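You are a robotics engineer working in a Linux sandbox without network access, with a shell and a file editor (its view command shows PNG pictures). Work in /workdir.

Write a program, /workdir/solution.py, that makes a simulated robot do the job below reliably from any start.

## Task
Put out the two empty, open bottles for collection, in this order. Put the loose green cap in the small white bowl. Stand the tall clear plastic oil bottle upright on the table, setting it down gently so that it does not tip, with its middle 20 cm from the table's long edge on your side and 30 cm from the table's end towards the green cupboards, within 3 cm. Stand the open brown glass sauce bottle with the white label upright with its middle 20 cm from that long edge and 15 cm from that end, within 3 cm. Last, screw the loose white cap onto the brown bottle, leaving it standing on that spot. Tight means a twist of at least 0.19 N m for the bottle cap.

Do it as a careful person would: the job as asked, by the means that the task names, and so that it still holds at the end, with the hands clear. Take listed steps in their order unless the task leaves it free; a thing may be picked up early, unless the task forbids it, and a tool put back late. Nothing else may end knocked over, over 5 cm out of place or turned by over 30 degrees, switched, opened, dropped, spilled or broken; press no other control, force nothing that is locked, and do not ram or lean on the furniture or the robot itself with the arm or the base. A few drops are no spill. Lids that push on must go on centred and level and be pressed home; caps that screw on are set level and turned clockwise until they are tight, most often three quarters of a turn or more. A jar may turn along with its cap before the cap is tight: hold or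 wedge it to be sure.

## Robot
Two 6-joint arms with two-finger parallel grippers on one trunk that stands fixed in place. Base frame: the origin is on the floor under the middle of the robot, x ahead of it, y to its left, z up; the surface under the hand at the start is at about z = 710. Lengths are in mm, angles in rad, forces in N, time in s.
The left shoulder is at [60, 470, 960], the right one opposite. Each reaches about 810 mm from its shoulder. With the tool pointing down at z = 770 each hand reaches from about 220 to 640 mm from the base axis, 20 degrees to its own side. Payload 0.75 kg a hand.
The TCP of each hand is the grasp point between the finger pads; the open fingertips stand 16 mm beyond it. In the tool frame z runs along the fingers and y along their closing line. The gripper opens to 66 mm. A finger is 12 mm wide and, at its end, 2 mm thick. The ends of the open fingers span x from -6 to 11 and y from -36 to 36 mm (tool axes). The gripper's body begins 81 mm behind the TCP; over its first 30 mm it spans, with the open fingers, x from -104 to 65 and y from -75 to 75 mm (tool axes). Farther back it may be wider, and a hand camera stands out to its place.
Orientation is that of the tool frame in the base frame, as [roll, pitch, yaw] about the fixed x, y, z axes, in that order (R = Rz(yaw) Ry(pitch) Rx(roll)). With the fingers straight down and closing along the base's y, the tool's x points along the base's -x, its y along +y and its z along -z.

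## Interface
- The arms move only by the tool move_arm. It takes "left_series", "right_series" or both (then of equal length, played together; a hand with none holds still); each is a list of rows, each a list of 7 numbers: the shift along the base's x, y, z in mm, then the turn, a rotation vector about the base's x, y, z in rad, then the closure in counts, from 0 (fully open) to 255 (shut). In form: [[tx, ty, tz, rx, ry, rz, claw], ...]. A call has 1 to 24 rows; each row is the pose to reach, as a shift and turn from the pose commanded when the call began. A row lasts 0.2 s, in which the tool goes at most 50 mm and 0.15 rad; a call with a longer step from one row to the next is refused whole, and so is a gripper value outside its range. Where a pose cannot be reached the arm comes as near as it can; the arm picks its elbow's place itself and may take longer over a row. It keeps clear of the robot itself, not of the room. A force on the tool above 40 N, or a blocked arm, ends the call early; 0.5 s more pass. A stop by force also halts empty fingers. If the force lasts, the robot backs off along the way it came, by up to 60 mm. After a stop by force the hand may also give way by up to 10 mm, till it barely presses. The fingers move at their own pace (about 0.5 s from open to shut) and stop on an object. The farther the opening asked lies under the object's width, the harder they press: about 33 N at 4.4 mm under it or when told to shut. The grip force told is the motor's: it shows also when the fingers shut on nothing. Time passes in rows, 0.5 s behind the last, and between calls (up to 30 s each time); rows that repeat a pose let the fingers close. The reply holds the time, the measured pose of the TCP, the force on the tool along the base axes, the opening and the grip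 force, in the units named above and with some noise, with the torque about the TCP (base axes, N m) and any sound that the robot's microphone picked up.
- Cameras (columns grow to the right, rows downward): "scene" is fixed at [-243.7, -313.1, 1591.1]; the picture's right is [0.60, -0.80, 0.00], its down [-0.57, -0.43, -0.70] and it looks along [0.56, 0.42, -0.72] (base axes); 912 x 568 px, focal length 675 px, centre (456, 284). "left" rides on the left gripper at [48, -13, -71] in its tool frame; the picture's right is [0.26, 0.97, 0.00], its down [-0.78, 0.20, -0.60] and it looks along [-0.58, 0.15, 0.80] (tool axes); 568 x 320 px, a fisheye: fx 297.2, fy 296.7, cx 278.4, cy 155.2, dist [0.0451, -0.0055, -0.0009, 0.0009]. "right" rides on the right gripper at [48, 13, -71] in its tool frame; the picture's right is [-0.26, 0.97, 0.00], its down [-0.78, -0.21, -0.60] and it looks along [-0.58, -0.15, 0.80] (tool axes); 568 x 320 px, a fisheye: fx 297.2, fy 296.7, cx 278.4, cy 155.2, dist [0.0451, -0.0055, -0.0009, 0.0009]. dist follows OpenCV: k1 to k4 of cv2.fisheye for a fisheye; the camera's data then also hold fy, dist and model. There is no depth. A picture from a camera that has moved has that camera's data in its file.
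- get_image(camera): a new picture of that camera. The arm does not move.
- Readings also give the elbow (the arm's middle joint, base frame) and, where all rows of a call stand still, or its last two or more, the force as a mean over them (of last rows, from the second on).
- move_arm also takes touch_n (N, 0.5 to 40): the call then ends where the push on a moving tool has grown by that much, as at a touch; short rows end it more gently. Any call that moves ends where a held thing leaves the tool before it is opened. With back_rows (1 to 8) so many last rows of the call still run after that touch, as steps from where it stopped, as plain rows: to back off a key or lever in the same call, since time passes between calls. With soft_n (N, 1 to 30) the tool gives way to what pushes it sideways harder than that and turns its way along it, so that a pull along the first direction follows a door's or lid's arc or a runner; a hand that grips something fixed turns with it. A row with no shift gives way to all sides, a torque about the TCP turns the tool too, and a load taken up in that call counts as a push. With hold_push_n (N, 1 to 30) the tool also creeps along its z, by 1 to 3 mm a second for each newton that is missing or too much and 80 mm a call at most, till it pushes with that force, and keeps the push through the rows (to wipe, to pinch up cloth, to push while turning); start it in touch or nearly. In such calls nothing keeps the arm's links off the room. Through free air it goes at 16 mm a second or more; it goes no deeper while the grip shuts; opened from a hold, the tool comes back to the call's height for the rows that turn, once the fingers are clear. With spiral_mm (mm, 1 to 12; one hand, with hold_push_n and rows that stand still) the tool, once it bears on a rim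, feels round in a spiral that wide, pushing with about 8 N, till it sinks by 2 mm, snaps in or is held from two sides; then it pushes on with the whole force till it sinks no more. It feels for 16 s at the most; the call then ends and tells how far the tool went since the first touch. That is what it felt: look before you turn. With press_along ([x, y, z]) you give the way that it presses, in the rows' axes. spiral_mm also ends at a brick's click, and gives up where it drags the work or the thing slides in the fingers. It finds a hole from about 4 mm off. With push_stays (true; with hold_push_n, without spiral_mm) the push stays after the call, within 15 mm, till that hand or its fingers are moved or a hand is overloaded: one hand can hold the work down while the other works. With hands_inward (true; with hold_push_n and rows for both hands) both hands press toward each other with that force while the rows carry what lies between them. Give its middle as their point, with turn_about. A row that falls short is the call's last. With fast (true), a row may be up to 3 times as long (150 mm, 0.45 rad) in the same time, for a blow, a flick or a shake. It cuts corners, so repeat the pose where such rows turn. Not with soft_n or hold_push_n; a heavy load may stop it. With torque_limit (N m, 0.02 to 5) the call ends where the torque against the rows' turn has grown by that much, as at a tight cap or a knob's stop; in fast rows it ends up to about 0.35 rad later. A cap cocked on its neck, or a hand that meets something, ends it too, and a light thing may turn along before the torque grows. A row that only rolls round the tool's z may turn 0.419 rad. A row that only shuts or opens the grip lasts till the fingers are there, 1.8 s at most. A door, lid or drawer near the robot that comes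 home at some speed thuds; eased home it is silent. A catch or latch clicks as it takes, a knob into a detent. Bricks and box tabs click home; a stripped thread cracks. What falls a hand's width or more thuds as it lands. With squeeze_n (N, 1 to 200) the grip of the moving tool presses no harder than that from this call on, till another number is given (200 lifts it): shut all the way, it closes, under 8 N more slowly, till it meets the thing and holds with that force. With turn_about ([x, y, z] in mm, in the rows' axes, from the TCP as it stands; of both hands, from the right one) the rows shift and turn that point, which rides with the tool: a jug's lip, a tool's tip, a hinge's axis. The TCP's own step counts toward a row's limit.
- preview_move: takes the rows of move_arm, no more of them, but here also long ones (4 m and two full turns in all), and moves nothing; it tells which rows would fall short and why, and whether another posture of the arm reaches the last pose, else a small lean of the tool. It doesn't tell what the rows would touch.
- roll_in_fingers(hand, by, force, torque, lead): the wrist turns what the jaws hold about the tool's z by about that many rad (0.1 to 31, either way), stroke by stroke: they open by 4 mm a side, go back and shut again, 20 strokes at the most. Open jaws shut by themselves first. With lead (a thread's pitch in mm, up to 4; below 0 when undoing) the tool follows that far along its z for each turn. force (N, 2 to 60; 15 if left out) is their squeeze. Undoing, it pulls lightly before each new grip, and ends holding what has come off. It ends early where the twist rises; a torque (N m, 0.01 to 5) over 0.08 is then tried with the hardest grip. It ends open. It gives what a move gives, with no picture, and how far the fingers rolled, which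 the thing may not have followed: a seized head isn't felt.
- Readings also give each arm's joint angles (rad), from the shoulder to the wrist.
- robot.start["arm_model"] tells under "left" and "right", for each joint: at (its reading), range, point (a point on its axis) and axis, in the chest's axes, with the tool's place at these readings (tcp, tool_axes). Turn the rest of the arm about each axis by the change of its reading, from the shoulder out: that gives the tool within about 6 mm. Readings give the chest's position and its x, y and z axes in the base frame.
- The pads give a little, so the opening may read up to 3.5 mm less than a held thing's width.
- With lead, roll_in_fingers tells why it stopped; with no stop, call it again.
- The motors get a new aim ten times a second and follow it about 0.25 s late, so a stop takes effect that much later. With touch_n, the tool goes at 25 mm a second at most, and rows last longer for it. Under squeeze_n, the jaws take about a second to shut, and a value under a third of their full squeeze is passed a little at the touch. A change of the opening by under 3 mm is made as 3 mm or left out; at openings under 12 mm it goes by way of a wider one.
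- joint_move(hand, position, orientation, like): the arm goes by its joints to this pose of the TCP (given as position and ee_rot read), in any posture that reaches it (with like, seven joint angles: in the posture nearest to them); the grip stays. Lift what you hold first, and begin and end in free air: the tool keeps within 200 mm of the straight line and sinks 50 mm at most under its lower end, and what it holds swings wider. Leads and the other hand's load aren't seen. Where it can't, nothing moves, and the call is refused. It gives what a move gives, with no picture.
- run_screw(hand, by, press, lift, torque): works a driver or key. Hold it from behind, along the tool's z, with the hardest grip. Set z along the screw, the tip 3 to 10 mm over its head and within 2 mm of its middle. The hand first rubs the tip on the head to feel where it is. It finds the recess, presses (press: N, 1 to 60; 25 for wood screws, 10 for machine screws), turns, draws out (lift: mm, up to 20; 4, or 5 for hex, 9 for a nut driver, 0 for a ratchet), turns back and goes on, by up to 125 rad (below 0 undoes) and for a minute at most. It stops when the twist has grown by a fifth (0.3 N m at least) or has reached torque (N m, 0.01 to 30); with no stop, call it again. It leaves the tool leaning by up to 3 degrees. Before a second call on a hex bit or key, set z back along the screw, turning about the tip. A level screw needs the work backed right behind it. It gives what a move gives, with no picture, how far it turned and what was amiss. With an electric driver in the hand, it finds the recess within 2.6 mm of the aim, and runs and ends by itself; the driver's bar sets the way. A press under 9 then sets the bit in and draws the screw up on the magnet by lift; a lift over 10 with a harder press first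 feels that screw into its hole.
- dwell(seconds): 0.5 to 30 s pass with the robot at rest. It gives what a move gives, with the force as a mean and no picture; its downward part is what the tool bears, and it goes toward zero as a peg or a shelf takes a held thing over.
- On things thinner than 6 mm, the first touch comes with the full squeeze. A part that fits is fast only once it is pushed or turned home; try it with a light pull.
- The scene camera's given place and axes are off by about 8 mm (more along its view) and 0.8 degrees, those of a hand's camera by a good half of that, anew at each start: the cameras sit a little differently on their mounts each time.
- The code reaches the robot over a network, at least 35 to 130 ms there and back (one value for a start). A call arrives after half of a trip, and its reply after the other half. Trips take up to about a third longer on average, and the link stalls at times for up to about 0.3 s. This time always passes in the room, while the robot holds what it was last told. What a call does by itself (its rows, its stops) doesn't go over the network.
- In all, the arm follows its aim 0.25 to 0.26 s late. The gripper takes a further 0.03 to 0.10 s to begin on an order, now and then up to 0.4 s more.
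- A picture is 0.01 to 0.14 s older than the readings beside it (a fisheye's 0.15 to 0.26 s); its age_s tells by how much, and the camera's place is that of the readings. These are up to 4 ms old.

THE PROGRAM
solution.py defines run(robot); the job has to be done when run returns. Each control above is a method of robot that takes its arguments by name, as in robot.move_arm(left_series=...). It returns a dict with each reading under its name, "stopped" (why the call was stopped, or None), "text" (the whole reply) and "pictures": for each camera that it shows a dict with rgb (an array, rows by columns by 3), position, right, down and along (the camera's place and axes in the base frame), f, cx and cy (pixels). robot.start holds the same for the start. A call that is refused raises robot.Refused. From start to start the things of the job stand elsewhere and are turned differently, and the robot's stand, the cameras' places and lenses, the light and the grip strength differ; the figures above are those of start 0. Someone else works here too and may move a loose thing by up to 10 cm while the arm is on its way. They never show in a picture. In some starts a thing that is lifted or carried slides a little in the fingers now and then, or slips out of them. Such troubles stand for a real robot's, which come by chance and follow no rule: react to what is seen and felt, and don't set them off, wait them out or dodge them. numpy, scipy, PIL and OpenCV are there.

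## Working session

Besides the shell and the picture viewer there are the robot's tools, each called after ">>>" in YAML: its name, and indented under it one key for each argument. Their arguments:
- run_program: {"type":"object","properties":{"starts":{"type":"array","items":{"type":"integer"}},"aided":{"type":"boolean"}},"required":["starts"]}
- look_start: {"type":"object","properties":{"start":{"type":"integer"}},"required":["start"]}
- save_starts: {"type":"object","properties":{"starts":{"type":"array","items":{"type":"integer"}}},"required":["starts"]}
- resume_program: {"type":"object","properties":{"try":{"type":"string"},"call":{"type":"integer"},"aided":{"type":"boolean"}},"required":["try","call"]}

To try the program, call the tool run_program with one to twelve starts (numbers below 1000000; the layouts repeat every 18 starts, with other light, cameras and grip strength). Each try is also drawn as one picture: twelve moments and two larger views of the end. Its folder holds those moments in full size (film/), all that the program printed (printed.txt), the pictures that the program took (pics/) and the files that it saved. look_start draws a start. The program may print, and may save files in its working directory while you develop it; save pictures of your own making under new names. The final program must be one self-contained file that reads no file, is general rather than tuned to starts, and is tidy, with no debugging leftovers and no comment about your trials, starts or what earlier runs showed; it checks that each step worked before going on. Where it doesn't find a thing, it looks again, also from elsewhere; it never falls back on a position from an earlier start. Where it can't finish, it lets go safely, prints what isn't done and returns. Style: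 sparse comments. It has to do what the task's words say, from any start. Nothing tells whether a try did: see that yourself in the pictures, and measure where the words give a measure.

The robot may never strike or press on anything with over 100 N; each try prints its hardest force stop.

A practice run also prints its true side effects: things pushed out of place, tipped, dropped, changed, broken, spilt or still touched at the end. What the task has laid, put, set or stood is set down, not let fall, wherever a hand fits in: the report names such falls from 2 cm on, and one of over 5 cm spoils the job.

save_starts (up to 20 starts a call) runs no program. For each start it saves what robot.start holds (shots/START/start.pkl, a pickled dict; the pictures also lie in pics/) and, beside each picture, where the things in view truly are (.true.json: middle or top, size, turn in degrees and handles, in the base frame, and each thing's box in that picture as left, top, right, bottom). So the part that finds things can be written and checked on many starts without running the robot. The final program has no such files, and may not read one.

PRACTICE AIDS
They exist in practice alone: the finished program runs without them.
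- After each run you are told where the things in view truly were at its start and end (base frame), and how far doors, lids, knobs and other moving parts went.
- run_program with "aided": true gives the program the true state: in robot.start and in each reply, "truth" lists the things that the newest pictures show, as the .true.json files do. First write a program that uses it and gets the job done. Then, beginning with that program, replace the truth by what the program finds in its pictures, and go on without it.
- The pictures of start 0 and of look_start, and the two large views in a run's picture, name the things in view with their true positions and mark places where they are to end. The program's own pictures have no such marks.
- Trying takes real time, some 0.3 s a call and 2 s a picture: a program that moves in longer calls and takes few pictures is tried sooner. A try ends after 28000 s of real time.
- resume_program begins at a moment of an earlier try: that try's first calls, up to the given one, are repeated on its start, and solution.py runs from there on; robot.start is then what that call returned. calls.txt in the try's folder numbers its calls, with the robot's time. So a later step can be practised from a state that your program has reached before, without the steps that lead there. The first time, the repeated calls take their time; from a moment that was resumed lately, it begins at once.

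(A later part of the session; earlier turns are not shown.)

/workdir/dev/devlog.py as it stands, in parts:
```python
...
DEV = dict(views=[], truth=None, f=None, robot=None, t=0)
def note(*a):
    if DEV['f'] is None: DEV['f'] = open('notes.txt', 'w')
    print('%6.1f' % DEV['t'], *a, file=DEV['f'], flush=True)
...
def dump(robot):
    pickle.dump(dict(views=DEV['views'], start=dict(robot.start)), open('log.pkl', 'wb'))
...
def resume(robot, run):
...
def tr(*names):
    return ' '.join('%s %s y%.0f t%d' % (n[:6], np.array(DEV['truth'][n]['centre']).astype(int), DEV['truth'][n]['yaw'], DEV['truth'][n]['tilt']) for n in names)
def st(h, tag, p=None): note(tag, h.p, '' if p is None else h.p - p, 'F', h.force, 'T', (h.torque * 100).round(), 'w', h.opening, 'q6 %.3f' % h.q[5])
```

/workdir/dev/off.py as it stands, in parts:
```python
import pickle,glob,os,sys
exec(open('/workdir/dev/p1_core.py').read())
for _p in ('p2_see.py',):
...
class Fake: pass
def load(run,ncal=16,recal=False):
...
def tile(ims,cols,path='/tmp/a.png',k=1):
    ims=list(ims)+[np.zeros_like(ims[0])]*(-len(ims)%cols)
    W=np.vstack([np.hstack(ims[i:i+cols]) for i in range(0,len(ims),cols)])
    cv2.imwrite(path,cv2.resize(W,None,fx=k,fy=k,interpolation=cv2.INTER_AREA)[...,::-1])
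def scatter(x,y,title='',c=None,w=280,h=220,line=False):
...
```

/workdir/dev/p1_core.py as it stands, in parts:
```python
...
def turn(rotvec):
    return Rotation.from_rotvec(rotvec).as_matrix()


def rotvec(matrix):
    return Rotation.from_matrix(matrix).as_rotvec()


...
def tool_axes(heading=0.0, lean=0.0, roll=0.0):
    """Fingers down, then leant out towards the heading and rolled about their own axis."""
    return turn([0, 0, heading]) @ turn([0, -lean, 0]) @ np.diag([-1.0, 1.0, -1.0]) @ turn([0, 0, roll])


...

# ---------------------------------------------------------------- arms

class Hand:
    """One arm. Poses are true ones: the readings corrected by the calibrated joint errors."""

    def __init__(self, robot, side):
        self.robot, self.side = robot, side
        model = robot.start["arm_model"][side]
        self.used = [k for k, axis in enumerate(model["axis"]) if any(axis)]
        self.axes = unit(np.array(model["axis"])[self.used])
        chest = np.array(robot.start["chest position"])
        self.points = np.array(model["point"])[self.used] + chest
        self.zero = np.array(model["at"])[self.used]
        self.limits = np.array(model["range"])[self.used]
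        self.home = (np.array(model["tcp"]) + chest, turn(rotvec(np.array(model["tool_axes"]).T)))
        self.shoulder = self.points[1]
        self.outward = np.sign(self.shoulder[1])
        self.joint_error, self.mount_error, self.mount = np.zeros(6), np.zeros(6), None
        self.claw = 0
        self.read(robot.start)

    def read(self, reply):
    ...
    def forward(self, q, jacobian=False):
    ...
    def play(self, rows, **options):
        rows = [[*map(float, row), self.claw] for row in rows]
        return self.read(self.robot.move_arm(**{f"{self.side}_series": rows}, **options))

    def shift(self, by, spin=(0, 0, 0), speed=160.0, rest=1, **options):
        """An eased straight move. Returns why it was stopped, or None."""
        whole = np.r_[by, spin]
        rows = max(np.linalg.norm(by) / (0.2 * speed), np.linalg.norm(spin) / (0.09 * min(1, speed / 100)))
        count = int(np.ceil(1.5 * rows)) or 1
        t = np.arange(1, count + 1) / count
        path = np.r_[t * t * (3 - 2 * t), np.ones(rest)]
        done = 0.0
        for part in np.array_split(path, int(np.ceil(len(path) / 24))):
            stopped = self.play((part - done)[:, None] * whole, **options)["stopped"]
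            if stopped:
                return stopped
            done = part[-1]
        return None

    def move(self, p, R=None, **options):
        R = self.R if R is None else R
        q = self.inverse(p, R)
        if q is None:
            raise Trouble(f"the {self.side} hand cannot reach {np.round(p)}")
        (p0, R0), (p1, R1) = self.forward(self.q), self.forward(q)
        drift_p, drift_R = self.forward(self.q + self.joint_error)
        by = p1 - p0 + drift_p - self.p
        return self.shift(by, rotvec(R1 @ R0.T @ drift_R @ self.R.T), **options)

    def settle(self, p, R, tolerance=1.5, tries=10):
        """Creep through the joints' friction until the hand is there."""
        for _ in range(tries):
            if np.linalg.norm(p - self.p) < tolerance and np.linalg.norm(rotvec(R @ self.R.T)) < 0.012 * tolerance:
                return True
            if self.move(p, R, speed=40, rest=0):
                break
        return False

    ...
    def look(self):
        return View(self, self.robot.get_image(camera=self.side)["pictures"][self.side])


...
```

View /tmp/a.png

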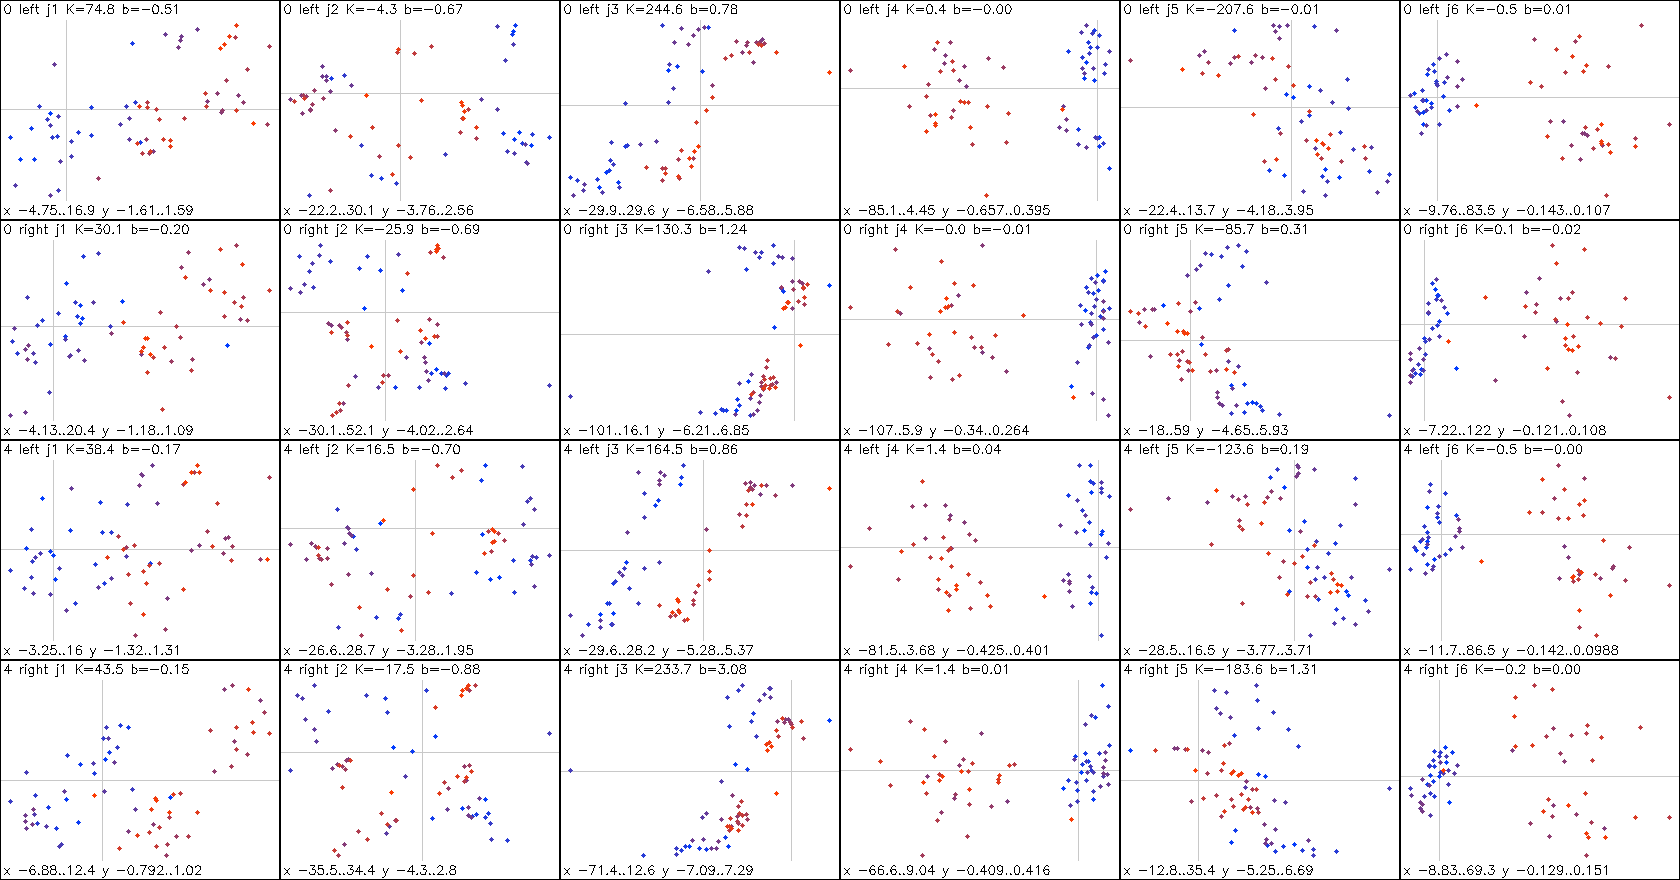

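```bash
cd /workdir/dev; cat > sid.py <<'EOF'
from off import *
ims=[]
for run in ('011_start0','011_start4'):
    d=pickle.load(open(f'/workdir/runs/{run}/log.pkl','rb')); rb=Fake(); rb.start=d['start']
    LOG=pickle.load(open(f'/workdir/runs/{run}/sysid.pkl','rb'))
    for s in ('left','right'):
        h=Hand(rb,s); lag=[];dq=[];col=[]; q0=h.q
        E=[e for e in LOG if e['side']==s]
        for k,e in enumerate(E):
            J=h.forward(e['q'],True); 
            l=np.linalg.solve(J,np.r_[e['p']-e['rp'],200*rotvec(e['R']@e['rR'].T)])
            lag.append(l); dq.append(e['q']-q0); q0=e['q']
            if run[-1]=='0' and s=='right' and k<38: print(k,e['n'],e['row'][:3],(e['p']-e['rp']),(1000*rotvec(e['R']@e['rR'].T)).round(),'dq',(1000*dq[-1]).round(),'lag',(1000*l).round())
        lag=np.array(lag);dq=np.array(dq)
        for j in range(6):
            ims.append(scatter(np.clip(dq[:,j]*1000,-60,60),lag[:,j]*1000,f'{run[-1]} {s} j{j+1} lag vs dq'))
tile(ims,6)
EOF
python sid.py
```

```text
0 13 [ -52.1 -232.5  -23.6] [-2.3  0.7 -3.4] [-11.  -2.  -0.] dq [-557. -616.  704.   10.  -96. -552.] lag [ 16.  -7.  16. -11.  -8.  16.]
1 17 [137.7 300.7 -83.4] [-0.3  3.1 -0.1] [-9.  2.  1.] dq [ 510.  989. -908.  -12.  -84.  508.] lag [  6.  16. -26.  -5.  18.   5.]
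2 1 [-0.4  0.6 -0.5] [ 0.   2.9 -0.7] [-2.  6. -4.] dq [0. 0. 0. 2. 0. 2.] lag [  3.  14. -21.   3.  12.   7.]
3 1 [-0.8  0.8  1.3] [-0.6  2.4 -0.1] [3. 3. 4.] dq [ 2.  0. -4.  3. -2. -2.] lag [ 2.  6. -9.  4.  3. -2.]
4 1 [ 0.  -1.3  1.5] [-0.3  0.7  2.3] [ 3. -2. -5.] dq [ 2.  0.  4. -1. -3. -2.] lag [ 1. -2. -5.  0.  3.  7.]
5 1 [-2.9  5.4  7.4] [0.3 2.2 6. ] [ 7. -2. -6.] dq [  5.   0. -12.  10.   8.  14.] lag [  1.   3. -26.   3.  16.   7.]
6 4 [2.8 3.6 1.8] [0.6 2.8 0.3] [-4.  5. -9.] dq [  0.   9. -39.   0.  19.   2.] lag [  3.  18. -31.   1.  20.  11.]
7 4 [-0.3 -0.1  8. ] [ 1.2  1.1 -0.1] [-5.  5.  2.] dq [ -2.  24. -68.  18.  63. -21.] lag [ -0.  15. -25.   0.  17.  -2.]
8 4 [ 4.   0.1 -3.3] [ 3.5  1.4 -0.5] [-5. -0. -2.] dq [-3.  7. -3.  0.  0. -3.] lag [ -2.  20. -32.  -4.  16.  -0.]
9 5 [  2.7   5.2 -15.3] [ 0.5  2.  10.7] [ 13. -13.  -2.] dq [  22.    0.   89.  -65. -118.    8.] lag [  2.  -8. -21.  -1.  11.   4.]
10 1 [ 2.1  2.3 10.8] [1.2 2.4 0.1] [-8.  1.  6.] dq [  9.  11. -87. -23.  73.  -8.] lag [  3.  19. -33.  -4.  21.  -5.]
11 1 [ 1.4 10.5 -1.7] [1.7 1.8 0.7] [-2.  5. -8.] dq [  2.  56. -91.  30.  44.  -4.] lag [ -1.  19. -36.   2.  21.   7.]
12 4 [-3.1 -3.6  1.3] [ 0.3 -1.5  4.7] [ 4.  0. -5.] dq [ 0.  1.  7.  5.  1. 12.] lag [-3. -6. -6.  3.  9.  2.]
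13 1 [-4.7 -3.4 -0.4] [-0.7 -2.1 11.8] [12. -3. -8.] dq [ 0.  0. 24.  7.  2. 14.] lag [ -4. -17.  -9.   6.  15.   4.]
14 1 [-5.9  2.1 -3.8] [-0.8  0.4 16.9] [ 25. -18.  -0.] dq [  0.  -8.  44.  19. -21.   9.] lag [  0. -27.  -9.   3.   6.   1.]
15 5 [ -8.2  21.7 -17.4] [0.4 1.4 0.2] [-4. -0.  1.] dq [ 49.  41. -70. -27.  19.  10.] lag [  2.  11. -20.  -3.  12.   0.]
16 1 [ 3.9 -8.6  4. ] [ 1.3 -0.3 16.8] [ 22. -20.   4.] dq [-11.  -1.  45.  -4. -24. -10.] lag [ -1. -24. -15.  -2.   9.  -6.]
17 1 [-1.9 -5.2 11. ] [-1.7  0.1 16.5] [ 13. -19.  -2.] dq [  4. -32.  18. -31.   0.  24.] lag [  5. -23. -16.  -7.  17.   6.]
18 2 [-6.9  4.5  6.3] [ 0.3  3.1 -0.5] [-9.  3.  5.] dq [  21.   20. -108.  -14.  117.  -71.] lag [  4.  25. -42.  -3.  26.  -3.]
19 2 [18.  -4.5 13.5] [2.1 0.9 0.8] [-7.  7. -1.] dq [ -30.  164. -342.    1.  227.  -30.] lag [  -2.   52. -101.   -1.   59.   -6.]
20 1 [ 3.  -9.9 -2.4] [ 0.5 -0.6 17.7] [ 22. -22.  -4.] dq [ -23.  -81.  216.   16. -136.   11.] lag [ -0. -20. -25.  -3.  14.   2.]
21 1 [-3.  -1.3  2.5] [ 1.2 -0.6 17.3] [ 24. -23. -13.] dq [  0. -40.  59.  12. -37.   8.] lag [ -2. -21. -23.  -2.  11.  10.]
22 1 [-3.1  1.4  4.6] [ 0.   1.  16.8] [ 28. -24.  -6.] dq [  0. -35.  47.   9. -37.  18.] lag [  1. -23. -18.   0.   4.   7.]
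23 4 [  9.8  -2.1 -10.8] [2.1 0.6 9.3] [ 8. -9. -2.] dq [-28.  -1.  13.  33. -29. -18.] lag [ -2.   4. -39.  -1.  22.  -0.]
24 6 [  0.2 -32.3 -28. ] [ 1.  -0.1 14.8] [ 16. -26.  -1.] dq [ -28.  -70.  237.  -40. -114.  -36.] lag [  2. -25.  -7.  -8.   3.   2.]
25 4 [-2.2  6.8  2.8] [0.1 2.7 8.3] [ 9. -9.  1.] dq [  7.  -2. -31.   4.  21.  33.] lag [  4.  -2. -25.  -1.  14.   2.]
26 3 [-16.2   2.8 -43.4] [ 1.2  1.2 14.7] [ 19. -25.  -3.] dq [  35.   -9.  183.   -6. -162.  115.] lag [  2. -27.  -5.  -6.   2.   6.]
27 2 [-4.7 -7.5 29.1] [ 0.1  0.6 14.8] [ 24. -23.  -6.] dq [  14. -101.   71.  -45.  -44.   58.] lag [  2. -30.  -1.  -2.  -1.   8.]
28 4 [12.3  3.7  7.4] [ 1.9  1.  10.3] [16. -8.  1.] dq [-23.  -3. -36.  26.  -5. -25.] lag [ -4.  -9. -19.   5.  11.  -6.]
29 1 [0.2 5.6 1.3] [0.6 2.3 2.8] [-1. -2.  5.] dq [  0.   0. -30.   9.  12. -10.] lag [  3.   7. -20.  -2.  12.  -3.]
30 2 [-2.6 11.6 13.6] [ 2.8  1.7 -1.4] [-1.  8. -3.] dq [  -8.   55. -150.   84.  134.  -70.] lag [ -4.  19. -26.   5.  14.  -1.]
31 1 [ 0.4 -2.9  1.1] [ 2.   1.1 -1.3] [-1.  5.  5.] dq [ -9.  11. -21.   8.  25. -14.] lag [ -3.  14. -18.   3.   9.  -7.]
32 3 [0. 0. 0.] [ 1.9  1.  -1.4] [-1.  5.  5.] dq [0. 0. 0. 0. 2. 0.] lag [ -3.  13. -17.   3.   9.  -7.]
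33 3 [0. 0. 0.] [ 1.8  1.  -1.5] [-1.  5.  5.] dq [ 0.  0. -2.  0.  0.  0.] lag [ -3.  13. -16.   3.   8.  -7.]
34 3 [0. 0. 0.] [ 1.7  1.  -1.5] [-1.  5.  5.] dq [0. 0. 0. 0. 0. 0.] lag [ -2.  12. -15.   3.   8.  -7.]
35 18 [  90.1 -165.8   29.6] [ 0.8 -0.5  9.3] [ -0. -29. -13.] dq [ -396.  -562.   938.    95. -1151. -1011.] lag [  8. -17.  -1. -50. -11.  50.]
36 1 [-0.8  3.2 -2.1] [0.7 1.7 7.6] [  0. -28. -14.] dq [  9.  -2.   0. -32.   0.  39.] lag [ 15. -12.  -1. -60. -15.  66.]
37 1 [-5.3  9.6  3.7] [ 1.5  2.7 10.7] [  6. -31. -13.] dq [20.  0. -9.  5. 27. 31.] lag [ 14. -13.  -8. -50. -12.  57.]
```

View /tmp/a.png

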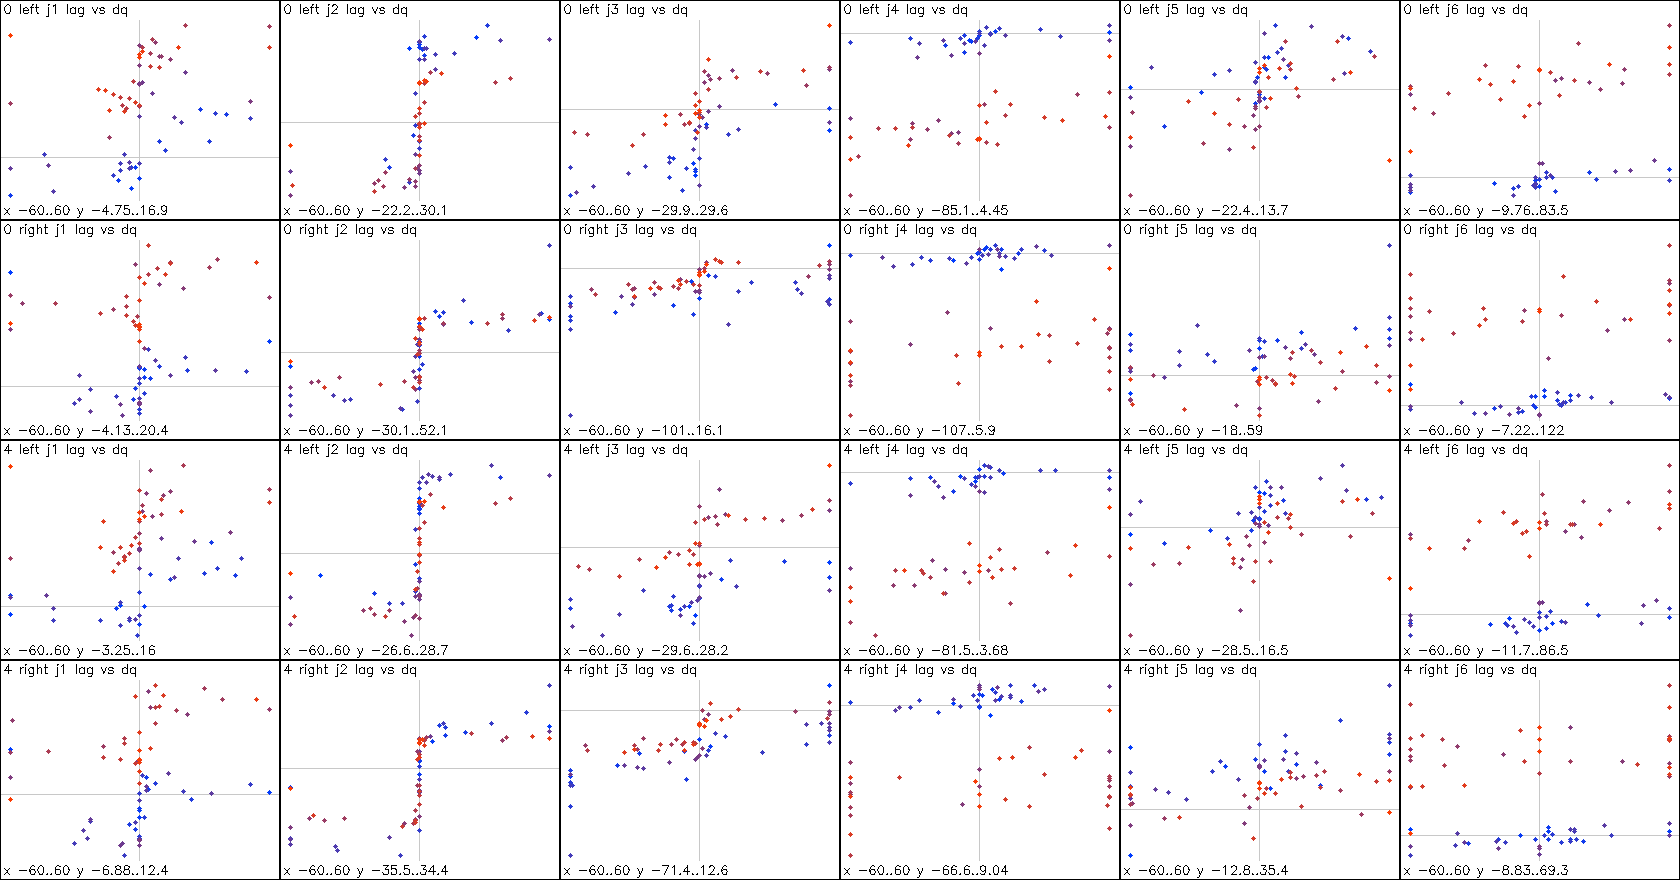

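```bash
cd /workdir/dev; cp p1_core.py p1_core_v1.py; python - <<'EOF'
s=open('p1_core.py').read()
old=s[s.index("    def shift(self, by"):s.index("    def move(self, p")]
new='''    def joint_step(self, q, by, spin):
        jac = self.forward(q, jacobian=True)
        return np.linalg.solve(jac.T @ jac + 20 * np.eye(6), jac.T @ np.r_[by, 200 * np.asarray(spin)])

    def ahead(self, q, lead):
        """The shift and turn of the tool that these joint leads amount to."""
        (p0, R0), (p1, R1) = self.forward(q), self.forward(q + lead)
        return p1 - p0, R1 @ R0.T

    def shift(self, by, spin=(0, 0, 0), speed=160.0, rest=1, **options):
        """An eased straight move, each joint led by the lag of its friction. Returns why it was stopped, or None."""
        by, spin = np.asarray(by, float), np.asarray(spin, float)
        rows = max(np.linalg.norm(by) / (0.2 * speed), np.linalg.norm(spin) / (0.09 * min(1, speed / 100)))
        t = np.linspace(0, 1, max(1, int(np.ceil(1.5 * rows))) + 1)
        shares = t * t * (3 - 2 * t)
        before, goal_p, goal_R = self.q, self.read_p + by, turn(spin) @ self.read_R
        q, lead, path = self.q, self.lead, []
        for share, step in zip(shares, np.diff(shares, prepend=0)):
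            change = self.joint_step(q, step * by, step * spin)
            q = q + change
            lead = np.clip(lead + 10 * change, np.minimum(-SLACK, lead), np.maximum(SLACK, lead))
            p, R = self.ahead(q, lead)
            path.append((p + share * by, R @ turn(share * spin)))
        stopped = self.follow(path + path[-1:] * rest, **options)
        lead = lead + self.joint_step(self.q, goal_p - self.read_p, rotvec(goal_R @ self.read_R.T))
        slid = np.sign(lead) * (self.q - before) > 0.0015
        self.lead = 0 * lead if stopped else np.where(slid, np.clip(lead, -SLACK, SLACK), lead)
        return stopped

    def follow(self, path, **options):
        """Play commanded poses, of which the first is the present one."""
        poses = path[:1]
        for (p0, R0), (p1, R1) in zip(path, path[1:]):
            spin = rotvec(R1 @ R0.T)
            parts = int(max(np.linalg.norm(p1 - p0) / 45, np.linalg.norm(spin) / 0.14)) + 1
            poses += [(p0 + (p1 - p0) * k / parts, turn(spin * k / parts) @ R0) for k in range(1, parts + 1)]
        for first in range(0, len(poses) - 1, 24):
            (p0, R0), part = poses[first], poses[first + 1:first + 25]
            stopped = self.play([np.r_[p - p0, rotvec(R @ R0.T)] for p, R in part], **options)["stopped"]
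            if stopped:
                return stopped
        return None

    def lean_on(self, newtons):
        """Press straight down through the soft joints; 0 takes all strain off them."""
        lead = -newtons * self.forward(self.q, jacobian=True)[2] / STIFFNESS
        lead += np.clip(10 * lead, -SLACK, SLACK)
        before = self.q
        stopped = self.follow([self.ahead(self.q, self.lead + (lead - self.lead) * k / 4) for k in range(5)])
        self.lead = 0 * lead if stopped else lead + before - self.q
        return stopped

'''
s=s.replace(old,new)
s=s.replace("        self.claw = 0\n","        self.claw, self.lead = 0, np.zeros(6)\n")
s=s.replace("# ---------------------------------------------------------------- arms\n","""# ---------------------------------------------------------------- arms

SLACK = np.array([3, 17, 9, 3, 3, 3]) / 1000
STIFFNESS = 180e3

""")
open('p1_core.py','w').write(s)
EOF
cat > e5.py <<'EOF'
def run(robot):
    global SLACK
    hands = L, R = Hand(robot, 'left'), Hand(robot, 'right')
    S0=SLACK.copy()
    try:
        R.move(np.array([260,-400,1080.]),tool_axes())
        for h,poses in ((L,[((330,120,820),tool_axes(0,-.25)),((430,130,1020),tool_axes(-.6,.75))]),(R,[((400,-100,960),tool_axes())])):
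            for p,Rr in poses:
                p=np.array(p,float)
                for gain in (0,1,1.25):
                    SLACK=S0*gain; rng=np.random.default_rng(1); E=[]; N=[]
                    h.move(p,Rr)
                    for k in range(8):
                        t=p+rng.normal(size=3)*rng.choice([4,15]); h.move(t,Rr,speed=80); E.append(h.p-t)
                        n=robot._n; ok=h.settle(t,Rr,1.0); N.append(robot._n-n)
                    print(h.side,gain,'rms',np.sqrt((np.array(E)**2).mean(0)),'max',abs(np.array(E)).max(0),'settle',N)
            h.move(np.array([260,h.outward*400,1080.]),tool_axes())
    finally:
        dump(robot)
EOF
cat p1_core.py devlog.py e5.py > ../solution.py
```

```text
(no output)
```

>>> run_program:
  starts: [0,4]
  aided: true

```text
start 0: the program ran to its end; ended at 378 s after 413 calls; force stops 0; side effects: none; picture: runs/012_start0/film.png
truly, at the start (base frame, mm): lid middle [330.0, 120.0, 719.0], turned -90.0 degrees; small bowl middle [426.0, 255.0, 732.0], turned -165.0 degrees; sunflower oil bottle middle [580.0, 40.0, 846.0], turned -90.0 degrees; arm mounting strip top [340.0, 400.0, 710.0], turned -90.0 degrees; fish sauce bottle middle [599.0, -207.0, 810.0], turned 111.0 degrees; bottle cap middle [340.0, -190.0, 722.0], turned -90.0 degrees; wooden mortar middle [610.0, 300.0, 794.0], turned 150.0 degrees; wooden pestle middle [630.0, 329.0, 850.0], turned -69.0 degrees
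truly, at the end (base frame, mm): lid middle [330.0, 120.0, 719.0], turned -90.0 degrees; small bowl middle [426.0, 255.0, 732.0], turned -165.0 degrees; sunflower oil bottle middle [580.0, 40.0, 846.0], turned -90.0 degrees; arm mounting strip top [340.0, 400.0, 710.0], turned -90.0 degrees; fish sauce bottle middle [599.0, -207.0, 810.0], turned 111.0 degrees; bottle cap middle [340.0, -190.0, 722.0], turned -90.0 degrees
truly, parts that move: dial turns from 0 (shut) to 355 (open) degrees: 0 at the start, 0 to 0 on the way, 0 at the end
left 0 rms [ 2.7  2.3 10.6] max [ 4.5  3.3 17.1] settle [4, 10, 1, 3, 5, 6, 2, 1]
left 1 rms [1.1 1.5 3.5] max [2.  2.3 9.7] settle [1, 2, 3, 1, 0, 2, 0, 1]
left 1.25 rms [0.6 1.  1.3] max [1.5 2.1 2.1] settle [3, 6, 0, 6, 1, 0, 2, 1]
left 0 rms [2.2 2.7 6.8] max [ 3.9  5.2 10.5] settle [10, 3, 10, 1, 2, 10, 10, 10]
left 1 rms [0.8 1.2 3.7] max [1.4 2.2 9.5] settle [1, 3, 4, 2, 2, 0, 0, 4]
left 1.25 rms [1.1 0.8 2.9] max [1.7 1.1 4.1] settle [10, 1, 2, 9, 10, 5, 10, 10]
right 0 rms [1.  1.2 7.5] max [ 1.6  2.3 14.8] settle [9, 10, 4, 10, 9, 10, 1, 2]
right 1 rms [1.  0.7 1.8] max [1.7 1.5 3.6] settle [0, 10, 2, 10, 1, 1, 10, 3]
right 1.25 rms [0.9 1.7 1.1] max [1.3 2.7 1.7] settle [3, 1, 9, 6, 6, 10, 7, 5]

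start 4: the program ran to its end; ended at 362 s after 385 calls; force stops 0; side effects: none; picture: runs/012_start4/film.png
truly, at the start (base frame, mm): lid middle [351.0, 20.0, 719.0], turned -90.0 degrees; small bowl middle [342.0, 179.0, 732.0], turned -23.0 degrees; sunflower oil bottle middle [601.0, -60.0, 846.0], turned -90.0 degrees; arm mounting strip top [440.0, 300.0, 710.0], turned -90.0 degrees; fish sauce bottle middle [596.0, -236.0, 810.0], turned 169.0 degrees; wooden pestle middle [651.0, 229.0, 851.0], turned -69.0 degrees; wooden mortar middle [631.0, 200.0, 794.0], turned 150.0 degrees; bottle cap middle [440.0, -290.0, 722.0], turned -90.0 degrees; chopping board middle [631.0, 220.0, 729.0], turned -90.0 degrees; non-slip mat middle [628.0, 208.0, 712.0], turned -90.0 degrees
truly, at the end (base frame, mm): lid middle [351.0, 20.0, 719.0], turned -90.0 degrees; small bowl middle [342.0, 179.0, 732.0], turned -23.0 degrees; sunflower oil bottle middle [601.0, -60.0, 846.0], turned -90.0 degrees; arm mounting strip top [440.0, 300.0, 710.0], turned -90.0 degrees; fish sauce bottle middle [596.0, -236.0, 810.0], turned 169.0 degrees; bottle cap middle [440.0, -290.0, 722.0], turned -90.0 degrees
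left 0 rms [ 2.9  1.8 10.6] max [ 5.   4.1 15.8] settle [3, 10, 1, 1, 2, 10, 2, 3]
left 1 rms [1.5 1.3 4.2] max [2.1 2.1 9.8] settle [3, 3, 10, 2, 9, 0, 3, 2]
left 1.25 rms [1.7 1.9 1.5] max [3.6 3.1 2.9] settle [3, 0, 6, 3, 2, 8, 5, 3]
left 0 rms [ 2.3  1.9 10.2] max [ 5.7  2.9 18.7] settle [2, 4, 10, 10, 1, 5, 3, 2]
left 1 rms [0.8 1.1 3.1] max [1.3 2.1 8. ] settle [7, 0, 10, 2, 1, 1, 1, 4]
left 1.25 rms [1.2 1.4 2.7] max [2.1 2.2 6.3] settle [4, 3, 10, 10, 6, 0, 9, 4]
right 0 rms [0.6 2.5 8.9] max [ 1.5  4.2 15.2] settle [0, 9, 2, 10, 10, 2, 5, 10]
right 1 rms [0.5 1.  4.4] max [1.  1.4 7.2] settle [2, 2, 1, 1, 4, 3, 10, 10]
right 1.25 rms [0.6 1.  1.7] max [0.9 2.  3. ] settle [0, 6, 1, 1, 2, 0, 6, 1]
```

```bash
cd /workdir/dev; python - <<'EOF'
s=open('p1_core.py').read()
s=s.replace("SLACK = np.array([3, 17, 9, 3, 3, 3]) / 1000","SLACK = np.array([3, 21, 10, 3, 3, 3]) / 1000")
s=s.replace("speed=160.0, rest=1, **options):\n        \"\"\"An eased straight move, each","speed=160.0, rest=1, slack=1.0, **options):\n        \"\"\"An eased straight move, each")
s=s.replace("            lead = np.clip(lead + 10 * change, np.minimum(-SLACK, lead), np.maximum(SLACK, lead))\n",
"            lead = np.clip(lead + 10 * change, np.minimum(-slack * SLACK, lead), np.maximum(slack * SLACK, lead))\n")
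s=s.replace("            if self.move(p, R, speed=40, rest=0):","            if self.move(p, R, speed=40, rest=1, slack=SETTLE):")
s=s.replace("STIFFNESS = 180e3","STIFFNESS = 180e3\nSETTLE = 0.6")
open('p1_core.py','w').write(s)
EOF
cat > e5.py <<'EOF'
def run(robot):
    global SETTLE
    hands = L, R = Hand(robot, 'left'), Hand(robot, 'right')
    try:
        for h,poses in ((R,[((400,-100,1010),tool_axes()),((330,-230,760),tool_axes())]),):
            for p,Rr in poses:
                p=np.array(p,float)
                for gain in (.3,.6,.85):
                    SETTLE=gain; rng=np.random.default_rng(1); E=[]; N=[]
                    h.move(np.r_[p[:2],h.p[2]],Rr);h.move(p+[0,0,30],Rr)
                    for k in range(8):
                        t=p+[0,0,30]+rng.normal(size=3)*rng.choice([3,8]); h.move(t,Rr,speed=80); E.append(h.p-t)
                        n=robot._n; ok=h.settle(t,Rr,0.8); N.append(robot._n-n)
                    print(h.side,gain,'rms',np.sqrt((np.array(E)**2).mean(0)),'max',abs(np.array(E)).max(0),'settle',N)
    finally:
        dump(robot)
EOF
cat p1_core.py devlog.py e5.py > ../solution.py
```

```text
(no output)
```

>>> run_program:
  starts: [0,4]
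  aided: true

```text
start 0: the program crashed; ended at 0 s after 0 calls; force stops 0; side effects: none; picture: runs/013_start0/film.png
truly, at the start (base frame, mm): lid middle [330.0, 120.0, 719.0], turned -90.0 degrees; small bowl middle [426.0, 255.0, 732.0], turned -165.0 degrees; sunflower oil bottle middle [580.0, 40.0, 846.0], turned -90.0 degrees; arm mounting strip top [340.0, 400.0, 710.0], turned -90.0 degrees; fish sauce bottle middle [599.0, -207.0, 810.0], turned 111.0 degrees; bottle cap middle [340.0, -190.0, 722.0], turned -90.0 degrees; wooden mortar middle [610.0, 300.0, 794.0], turned 150.0 degrees; wooden pestle middle [630.0, 329.0, 850.0], turned -69.0 degrees
truly, at the end (base frame, mm): lid middle [330.0, 120.0, 719.0], turned -90.0 degrees; small bowl middle [426.0, 255.0, 732.0], turned -165.0 degrees; sunflower oil bottle middle [580.0, 40.0, 846.0], turned -90.0 degrees; arm mounting strip top [340.0, 400.0, 710.0], turned -90.0 degrees; fish sauce bottle middle [599.0, -207.0, 810.0], turned 111.0 degrees; bottle cap middle [340.0, -190.0, 722.0], turned -90.0 degrees; wooden mortar middle [610.0, 300.0, 794.0], turned 150.0 degrees; wooden pestle middle [630.0, 329.0, 850.0], turned -69.0 degrees
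Traceback (most recent call last):
  File "solution.py", line 456, in run
    h.move(np.r_[p[:2],h.p[2]],Rr);h.move(p+[0,0,30],Rr)
    ~~~~~~^^^^^^^^^^^^^^^^^^^^^^^^
  File "solution.py", line 275, in move
    raise Trouble(f"the {self.side} hand cannot reach {np.round(p)}")
<run_path>.Trouble: the right hand cannot reach [ 400. -100. 1104.]

start 4: the program crashed; ended at 0 s after 0 calls; force stops 0; side effects: none; picture: runs/013_start4/film.png
truly, at the start (base frame, mm): lid middle [351.0, 20.0, 719.0], turned -90.0 degrees; small bowl middle [342.0, 179.0, 732.0], turned -23.0 degrees; sunflower oil bottle middle [601.0, -60.0, 846.0], turned -90.0 degrees; arm mounting strip top [440.0, 300.0, 710.0], turned -90.0 degrees; fish sauce bottle middle [596.0, -236.0, 810.0], turned 169.0 degrees; wooden pestle middle [651.0, 229.0, 851.0], turned -69.0 degrees; wooden mortar middle [631.0, 200.0, 794.0], turned 150.0 degrees; bottle cap middle [440.0, -290.0, 722.0], turned -90.0 degrees; chopping board middle [631.0, 220.0, 729.0], turned -90.0 degrees; non-slip mat middle [628.0, 208.0, 712.0], turned -90.0 degrees
truly, at the end (base frame, mm): lid middle [351.0, 20.0, 719.0], turned -90.0 degrees; small bowl middle [342.0, 179.0, 732.0], turned -23.0 degrees; sunflower oil bottle middle [601.0, -60.0, 846.0], turned -90.0 degrees; arm mounting strip top [440.0, 300.0, 710.0], turned -90.0 degrees; fish sauce bottle middle [596.0, -236.0, 810.0], turned 169.0 degrees; wooden pestle middle [651.0, 229.0, 851.0], turned -69.0 degrees; wooden mortar middle [631.0, 200.0, 794.0], turned 150.0 degrees; bottle cap middle [440.0, -290.0, 722.0], turned -90.0 degrees; chopping board middle [631.0, 220.0, 729.0], turned -90.0 degrees; non-slip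 mat middle [628.0, 208.0, 712.0], turned -90.0 degrees
Traceback (most recent call last):
  File "solution.py", line 456, in run
    h.move(np.r_[p[:2],h.p[2]],Rr);h.move(p+[0,0,30],Rr)
    ~~~~~~^^^^^^^^^^^^^^^^^^^^^^^^
  File "solution.py", line 275, in move
    raise Trouble(f"the {self.side} hand cannot reach {np.round(p)}")
<run_path>.Trouble: the right hand cannot reach [ 400. -100. 1127.]
```

```bash
cd /workdir/dev; cat > e4.py <<'EOF'
N=('bottle cap','fish sauce bottle')
def run(robot):
    global SETTLE
    L,R=resume(robot,'008_start0'); h=R
    try:
        R.look(); note(tr(*N))
        p=R.p+[0,0,30]; Rr=tool_axes()
        for gain in (.3,.6,.85):
            SETTLE=gain; rng=np.random.default_rng(1); E=[]; M=[]
            for k in range(8):
                t=p+rng.normal(size=3)*rng.choice([3,7]); h.move(t,Rr,speed=80); E.append(h.p-t)
                n=robot._n; ok=h.settle(t,Rr,0.8); M.append(robot._n-n)
            print(h.side,gain,'rms',np.sqrt((np.array(E)**2).mean(0)),'max',abs(np.array(E)).max(0),'settle',M)
        SETTLE=.6
        R.move(p,tool_axes(0,0,-2)); R.move(p,tool_axes(0,0,-3.7)); st(R,'before jm',p); note(R.lead*1000)
        print('call',robot._n)
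        rp,rR=R.read_p,R.read_R
        R.read(robot.joint_move(hand='right',position=list(rp),orientation=list(Rotation.from_matrix(rR).as_euler('xyz')),like=list(DEV['reply']['right_joint angles']))); st(R,'jm',p)
        note('q',R.q*1000)
        for s in (1,-1):
            R.play([np.r_[0,0,0,rR[:,2]*.25*i*s] for i in range(1,13)]); note('q',R.q*1000); st(R,'rolled',p)
    finally: dump(robot)
EOF
cat p1_core.py devlog.py e4.py > ../solution.py
```

```text
(no output)
```

>>> resume_program:
  try: "008_start0"
  call: 212
  aided: true

```text
start 0: the program ran to its end; ended at 428 s after 162 calls; force stops 0; side effects: sauce/cap is still touched; picture: runs/014_start0/film.png
truly, at the start (base frame, mm): lid middle [330.0, 120.0, 719.0], turned -90.0 degrees; small bowl middle [426.0, 255.0, 732.0], turned -165.0 degrees; sunflower oil bottle middle [580.0, 40.0, 846.0], turned -90.0 degrees; arm mounting strip top [340.0, 400.0, 710.0], turned -90.0 degrees; fish sauce bottle middle [599.0, -207.0, 810.0], turned 111.0 degrees; bottle cap middle [340.0, -190.0, 722.0], turned -90.0 degrees; wooden mortar middle [610.0, 300.0, 794.0], turned 150.0 degrees; wooden pestle middle [630.0, 329.0, 850.0], turned -69.0 degrees
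truly, at the end (base frame, mm): lid middle [427.0, 253.0, 726.0], turned -112.0 degrees; small bowl middle [427.0, 254.0, 732.0], turned -165.0 degrees; sunflower oil bottle middle [407.0, 45.0, 846.0], turned -90.0 degrees; arm mounting strip top [340.0, 400.0, 710.0], turned -90.0 degrees; fish sauce bottle middle [405.0, -94.0, 810.0], turned 111.0 degrees; bottle cap middle [400.0, -92.0, 936.0], turned 108.0 degrees
right 0.3 rms [1.4 1.4 4. ] max [ 3.1  2.7 10.1] settle [4, 2, 6, 9, 1, 0, 10, 6]
right 0.6 rms [1.2 1.  0.9] max [2.2 1.7 1.9] settle [10, 5, 10, 10, 7, 1, 0, 10]
right 0.85 rms [1.1 1.2 2.2] max [1.9 2.4 4.2] settle [10, 6, 2, 5, 10, 2, 1, 2]
call 160
```

```bash
cd /workdir; cut -c1-250 runs/014_start0/notes.txt
```

```text
 256.7 bottle [406 -92 930] y-107 t0 fish s [405 -94 810] y111 t0
 421.1 before jm [403.8 -90.7 955.5] [ -1.9   3.1 -15.3] F [ 7.3  7.2 -2.1] T [  8. -21.  -2.] w 30.7 q6 -2.796
 421.1 [ -5.6 -21.   10.   18.7  -3.   -3. ]
 421.9 jm [403.7 -91.1 952.6] [ -2.    2.7 -18.3] F [-0.4  1.2  4.7] T [-10.   6.  -2.] w 30.7 q6 -2.798
 421.9 q [  831.   609.  1023.    12.  1559. -2798.]
 424.9 q [ 831.  613. 1025.   12. 1559.  195.]
 424.9 rolled [403.3 -91.2 950.5] [ -2.4   2.6 -20.4] F [-8.2 -8.8 -0.4] T [ 30. -23.   2.] w 30.7 q6 0.195
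 427.9 q [  831.   614.  1028.    12.  1560. -2791.]
 427.9 rolled [402.6 -91.9 948.3] [ -3.1   2.  -22.6] F [-5.3 -5.5  0. ] T [-7. -2. -2.] w 30.7 q6 -2.791
```

```bash
cd /workdir/dev; cat > e4.py <<'EOF'
N=('bottle cap','fish sauce bottle')
def run(robot):
    L,R=resume(robot,'008_start0'); h=R
    try:
        p=R.p+[0,0,40]; Rr=tool_axes(); h.move(p,Rr)
        rp,rR=R.read_p,R.read_R; q0=R.q
        R.read(robot.joint_move(hand='right',position=list(rp),orientation=list(Rotation.from_matrix(rR).as_euler('xyz')),like=list(DEV['reply']['right_joint angles'])))
        p0,R0=h.forward(q0); cur=np.zeros(6)
        def go(d):
            nonlocal cur
            (a,A),(b,B)=h.forward(q0+cur),h.forward(q0+d); cur=d.copy()
            h.play([np.r_[b-a,rotvec(B@A.T)]]*2)
            return h.joint_step(q0,h.read_p-rp,rotvec(h.read_R@rR.T))*1000
        for j,step in ((0,1.5),(1,5),(2,3),(3,2),(4,2)):
            out=[]
            for k in [1,2,3,4,5,6,5,4,3,2,1,0,-1,-2,-3,-4,-5,-6,-5,-4,-3,-2,-1,0]:
                d=np.zeros(6); d[j]=k*step/1000; out.append(go(d))
            out=np.array(out); print('j',j+1,step,out[:,j],'others ptp',np.ptp(out,axis=0))
    finally: dump(robot)
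EOF
cat p1_core.py devlog.py e4.py > ../solution.py
```

```text
(no output)
```

>>> resume_program:
  try: "008_start0"
  call: 212
  aided: true

```text
start 0: the program ran to its end; ended at 374 s after 123 calls; force stops 0; side effects: sauce/cap is still touched; picture: runs/015_start0/film.png
truly, at the start (base frame, mm): lid middle [330.0, 120.0, 719.0], turned -90.0 degrees; small bowl middle [426.0, 255.0, 732.0], turned -165.0 degrees; sunflower oil bottle middle [580.0, 40.0, 846.0], turned -90.0 degrees; arm mounting strip top [340.0, 400.0, 710.0], turned -90.0 degrees; fish sauce bottle middle [599.0, -207.0, 810.0], turned 111.0 degrees; bottle cap middle [340.0, -190.0, 722.0], turned -90.0 degrees; wooden mortar middle [610.0, 300.0, 794.0], turned 150.0 degrees; wooden pestle middle [630.0, 329.0, 850.0], turned -69.0 degrees
truly, at the end (base frame, mm): lid middle [427.0, 253.0, 726.0], turned -112.0 degrees; small bowl middle [427.0, 254.0, 732.0], turned -165.0 degrees; sunflower oil bottle middle [407.0, 45.0, 846.0], turned -90.0 degrees; arm mounting strip top [340.0, 400.0, 710.0], turned -90.0 degrees; fish sauce bottle middle [405.0, -94.0, 810.0], turned 111.0 degrees; bottle cap middle [405.0, -93.0, 954.0], turned -104.0 degrees
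j 1 1.5 [ 0.7  0.7  2.1  2.8  4.3  6.9  7.1  7.1  6.9  5.1  5.1  5.   2.1  0.5 -1.1 -2.7 -3.  -4.4 -4.6 -4.6 -4.6 -3.  -2.7 -0.4] others ptp [11.6  8.   4.3  5.3  2.7  2.7]
j 2 5 [13.9 13.3 23.4 23.4 26.3 30.6 30.7 30.  29.9 30.5 30.2 29.5 29.5 29.4 27.8 27.8 15.8 14.8 14.5 14.5 13.6 13.8 12.1 13.4] others ptp [ 1.2 18.5  7.9  4.9  7.3  2.2]
j 3 3 [  8.    9.2  11.   14.5  18.6  25.8  25.8  22.4  21.8  17.8   8.1   5.9   5.5  -5.   -5.   -4.8  -3.6 -11.  -11.6  -7.5   3.8   5.    4.1   5. ] others ptp [ 1.3  3.7 37.4  3.9 11.7  1.8]
j 4 2 [ 1.4  1.4  2.   1.4  5.1  5.1  5.1  5.1  5.1  5.1  5.1  2.   2.   2.   1.4 -6.6 -6.6 -6.6 -6.6 -6.6 -6.6 -4.6 -4.7 -4.7] others ptp [ 1.9  2.7  6.3 11.7  7.5  2. ]
j 5 2 [-1.3  1.   1.   1.   0.2  1.8  1.3  1.3  1.6  2.4  2.8  3.9  3.7  1.6 -7.4 -6.4 -5.4 -5.4 -5.4 -5.2 -6.2 -7.4 -5.4 -5. ] others ptp [ 1.   3.8 11.5  6.7 11.3  1. ]
```

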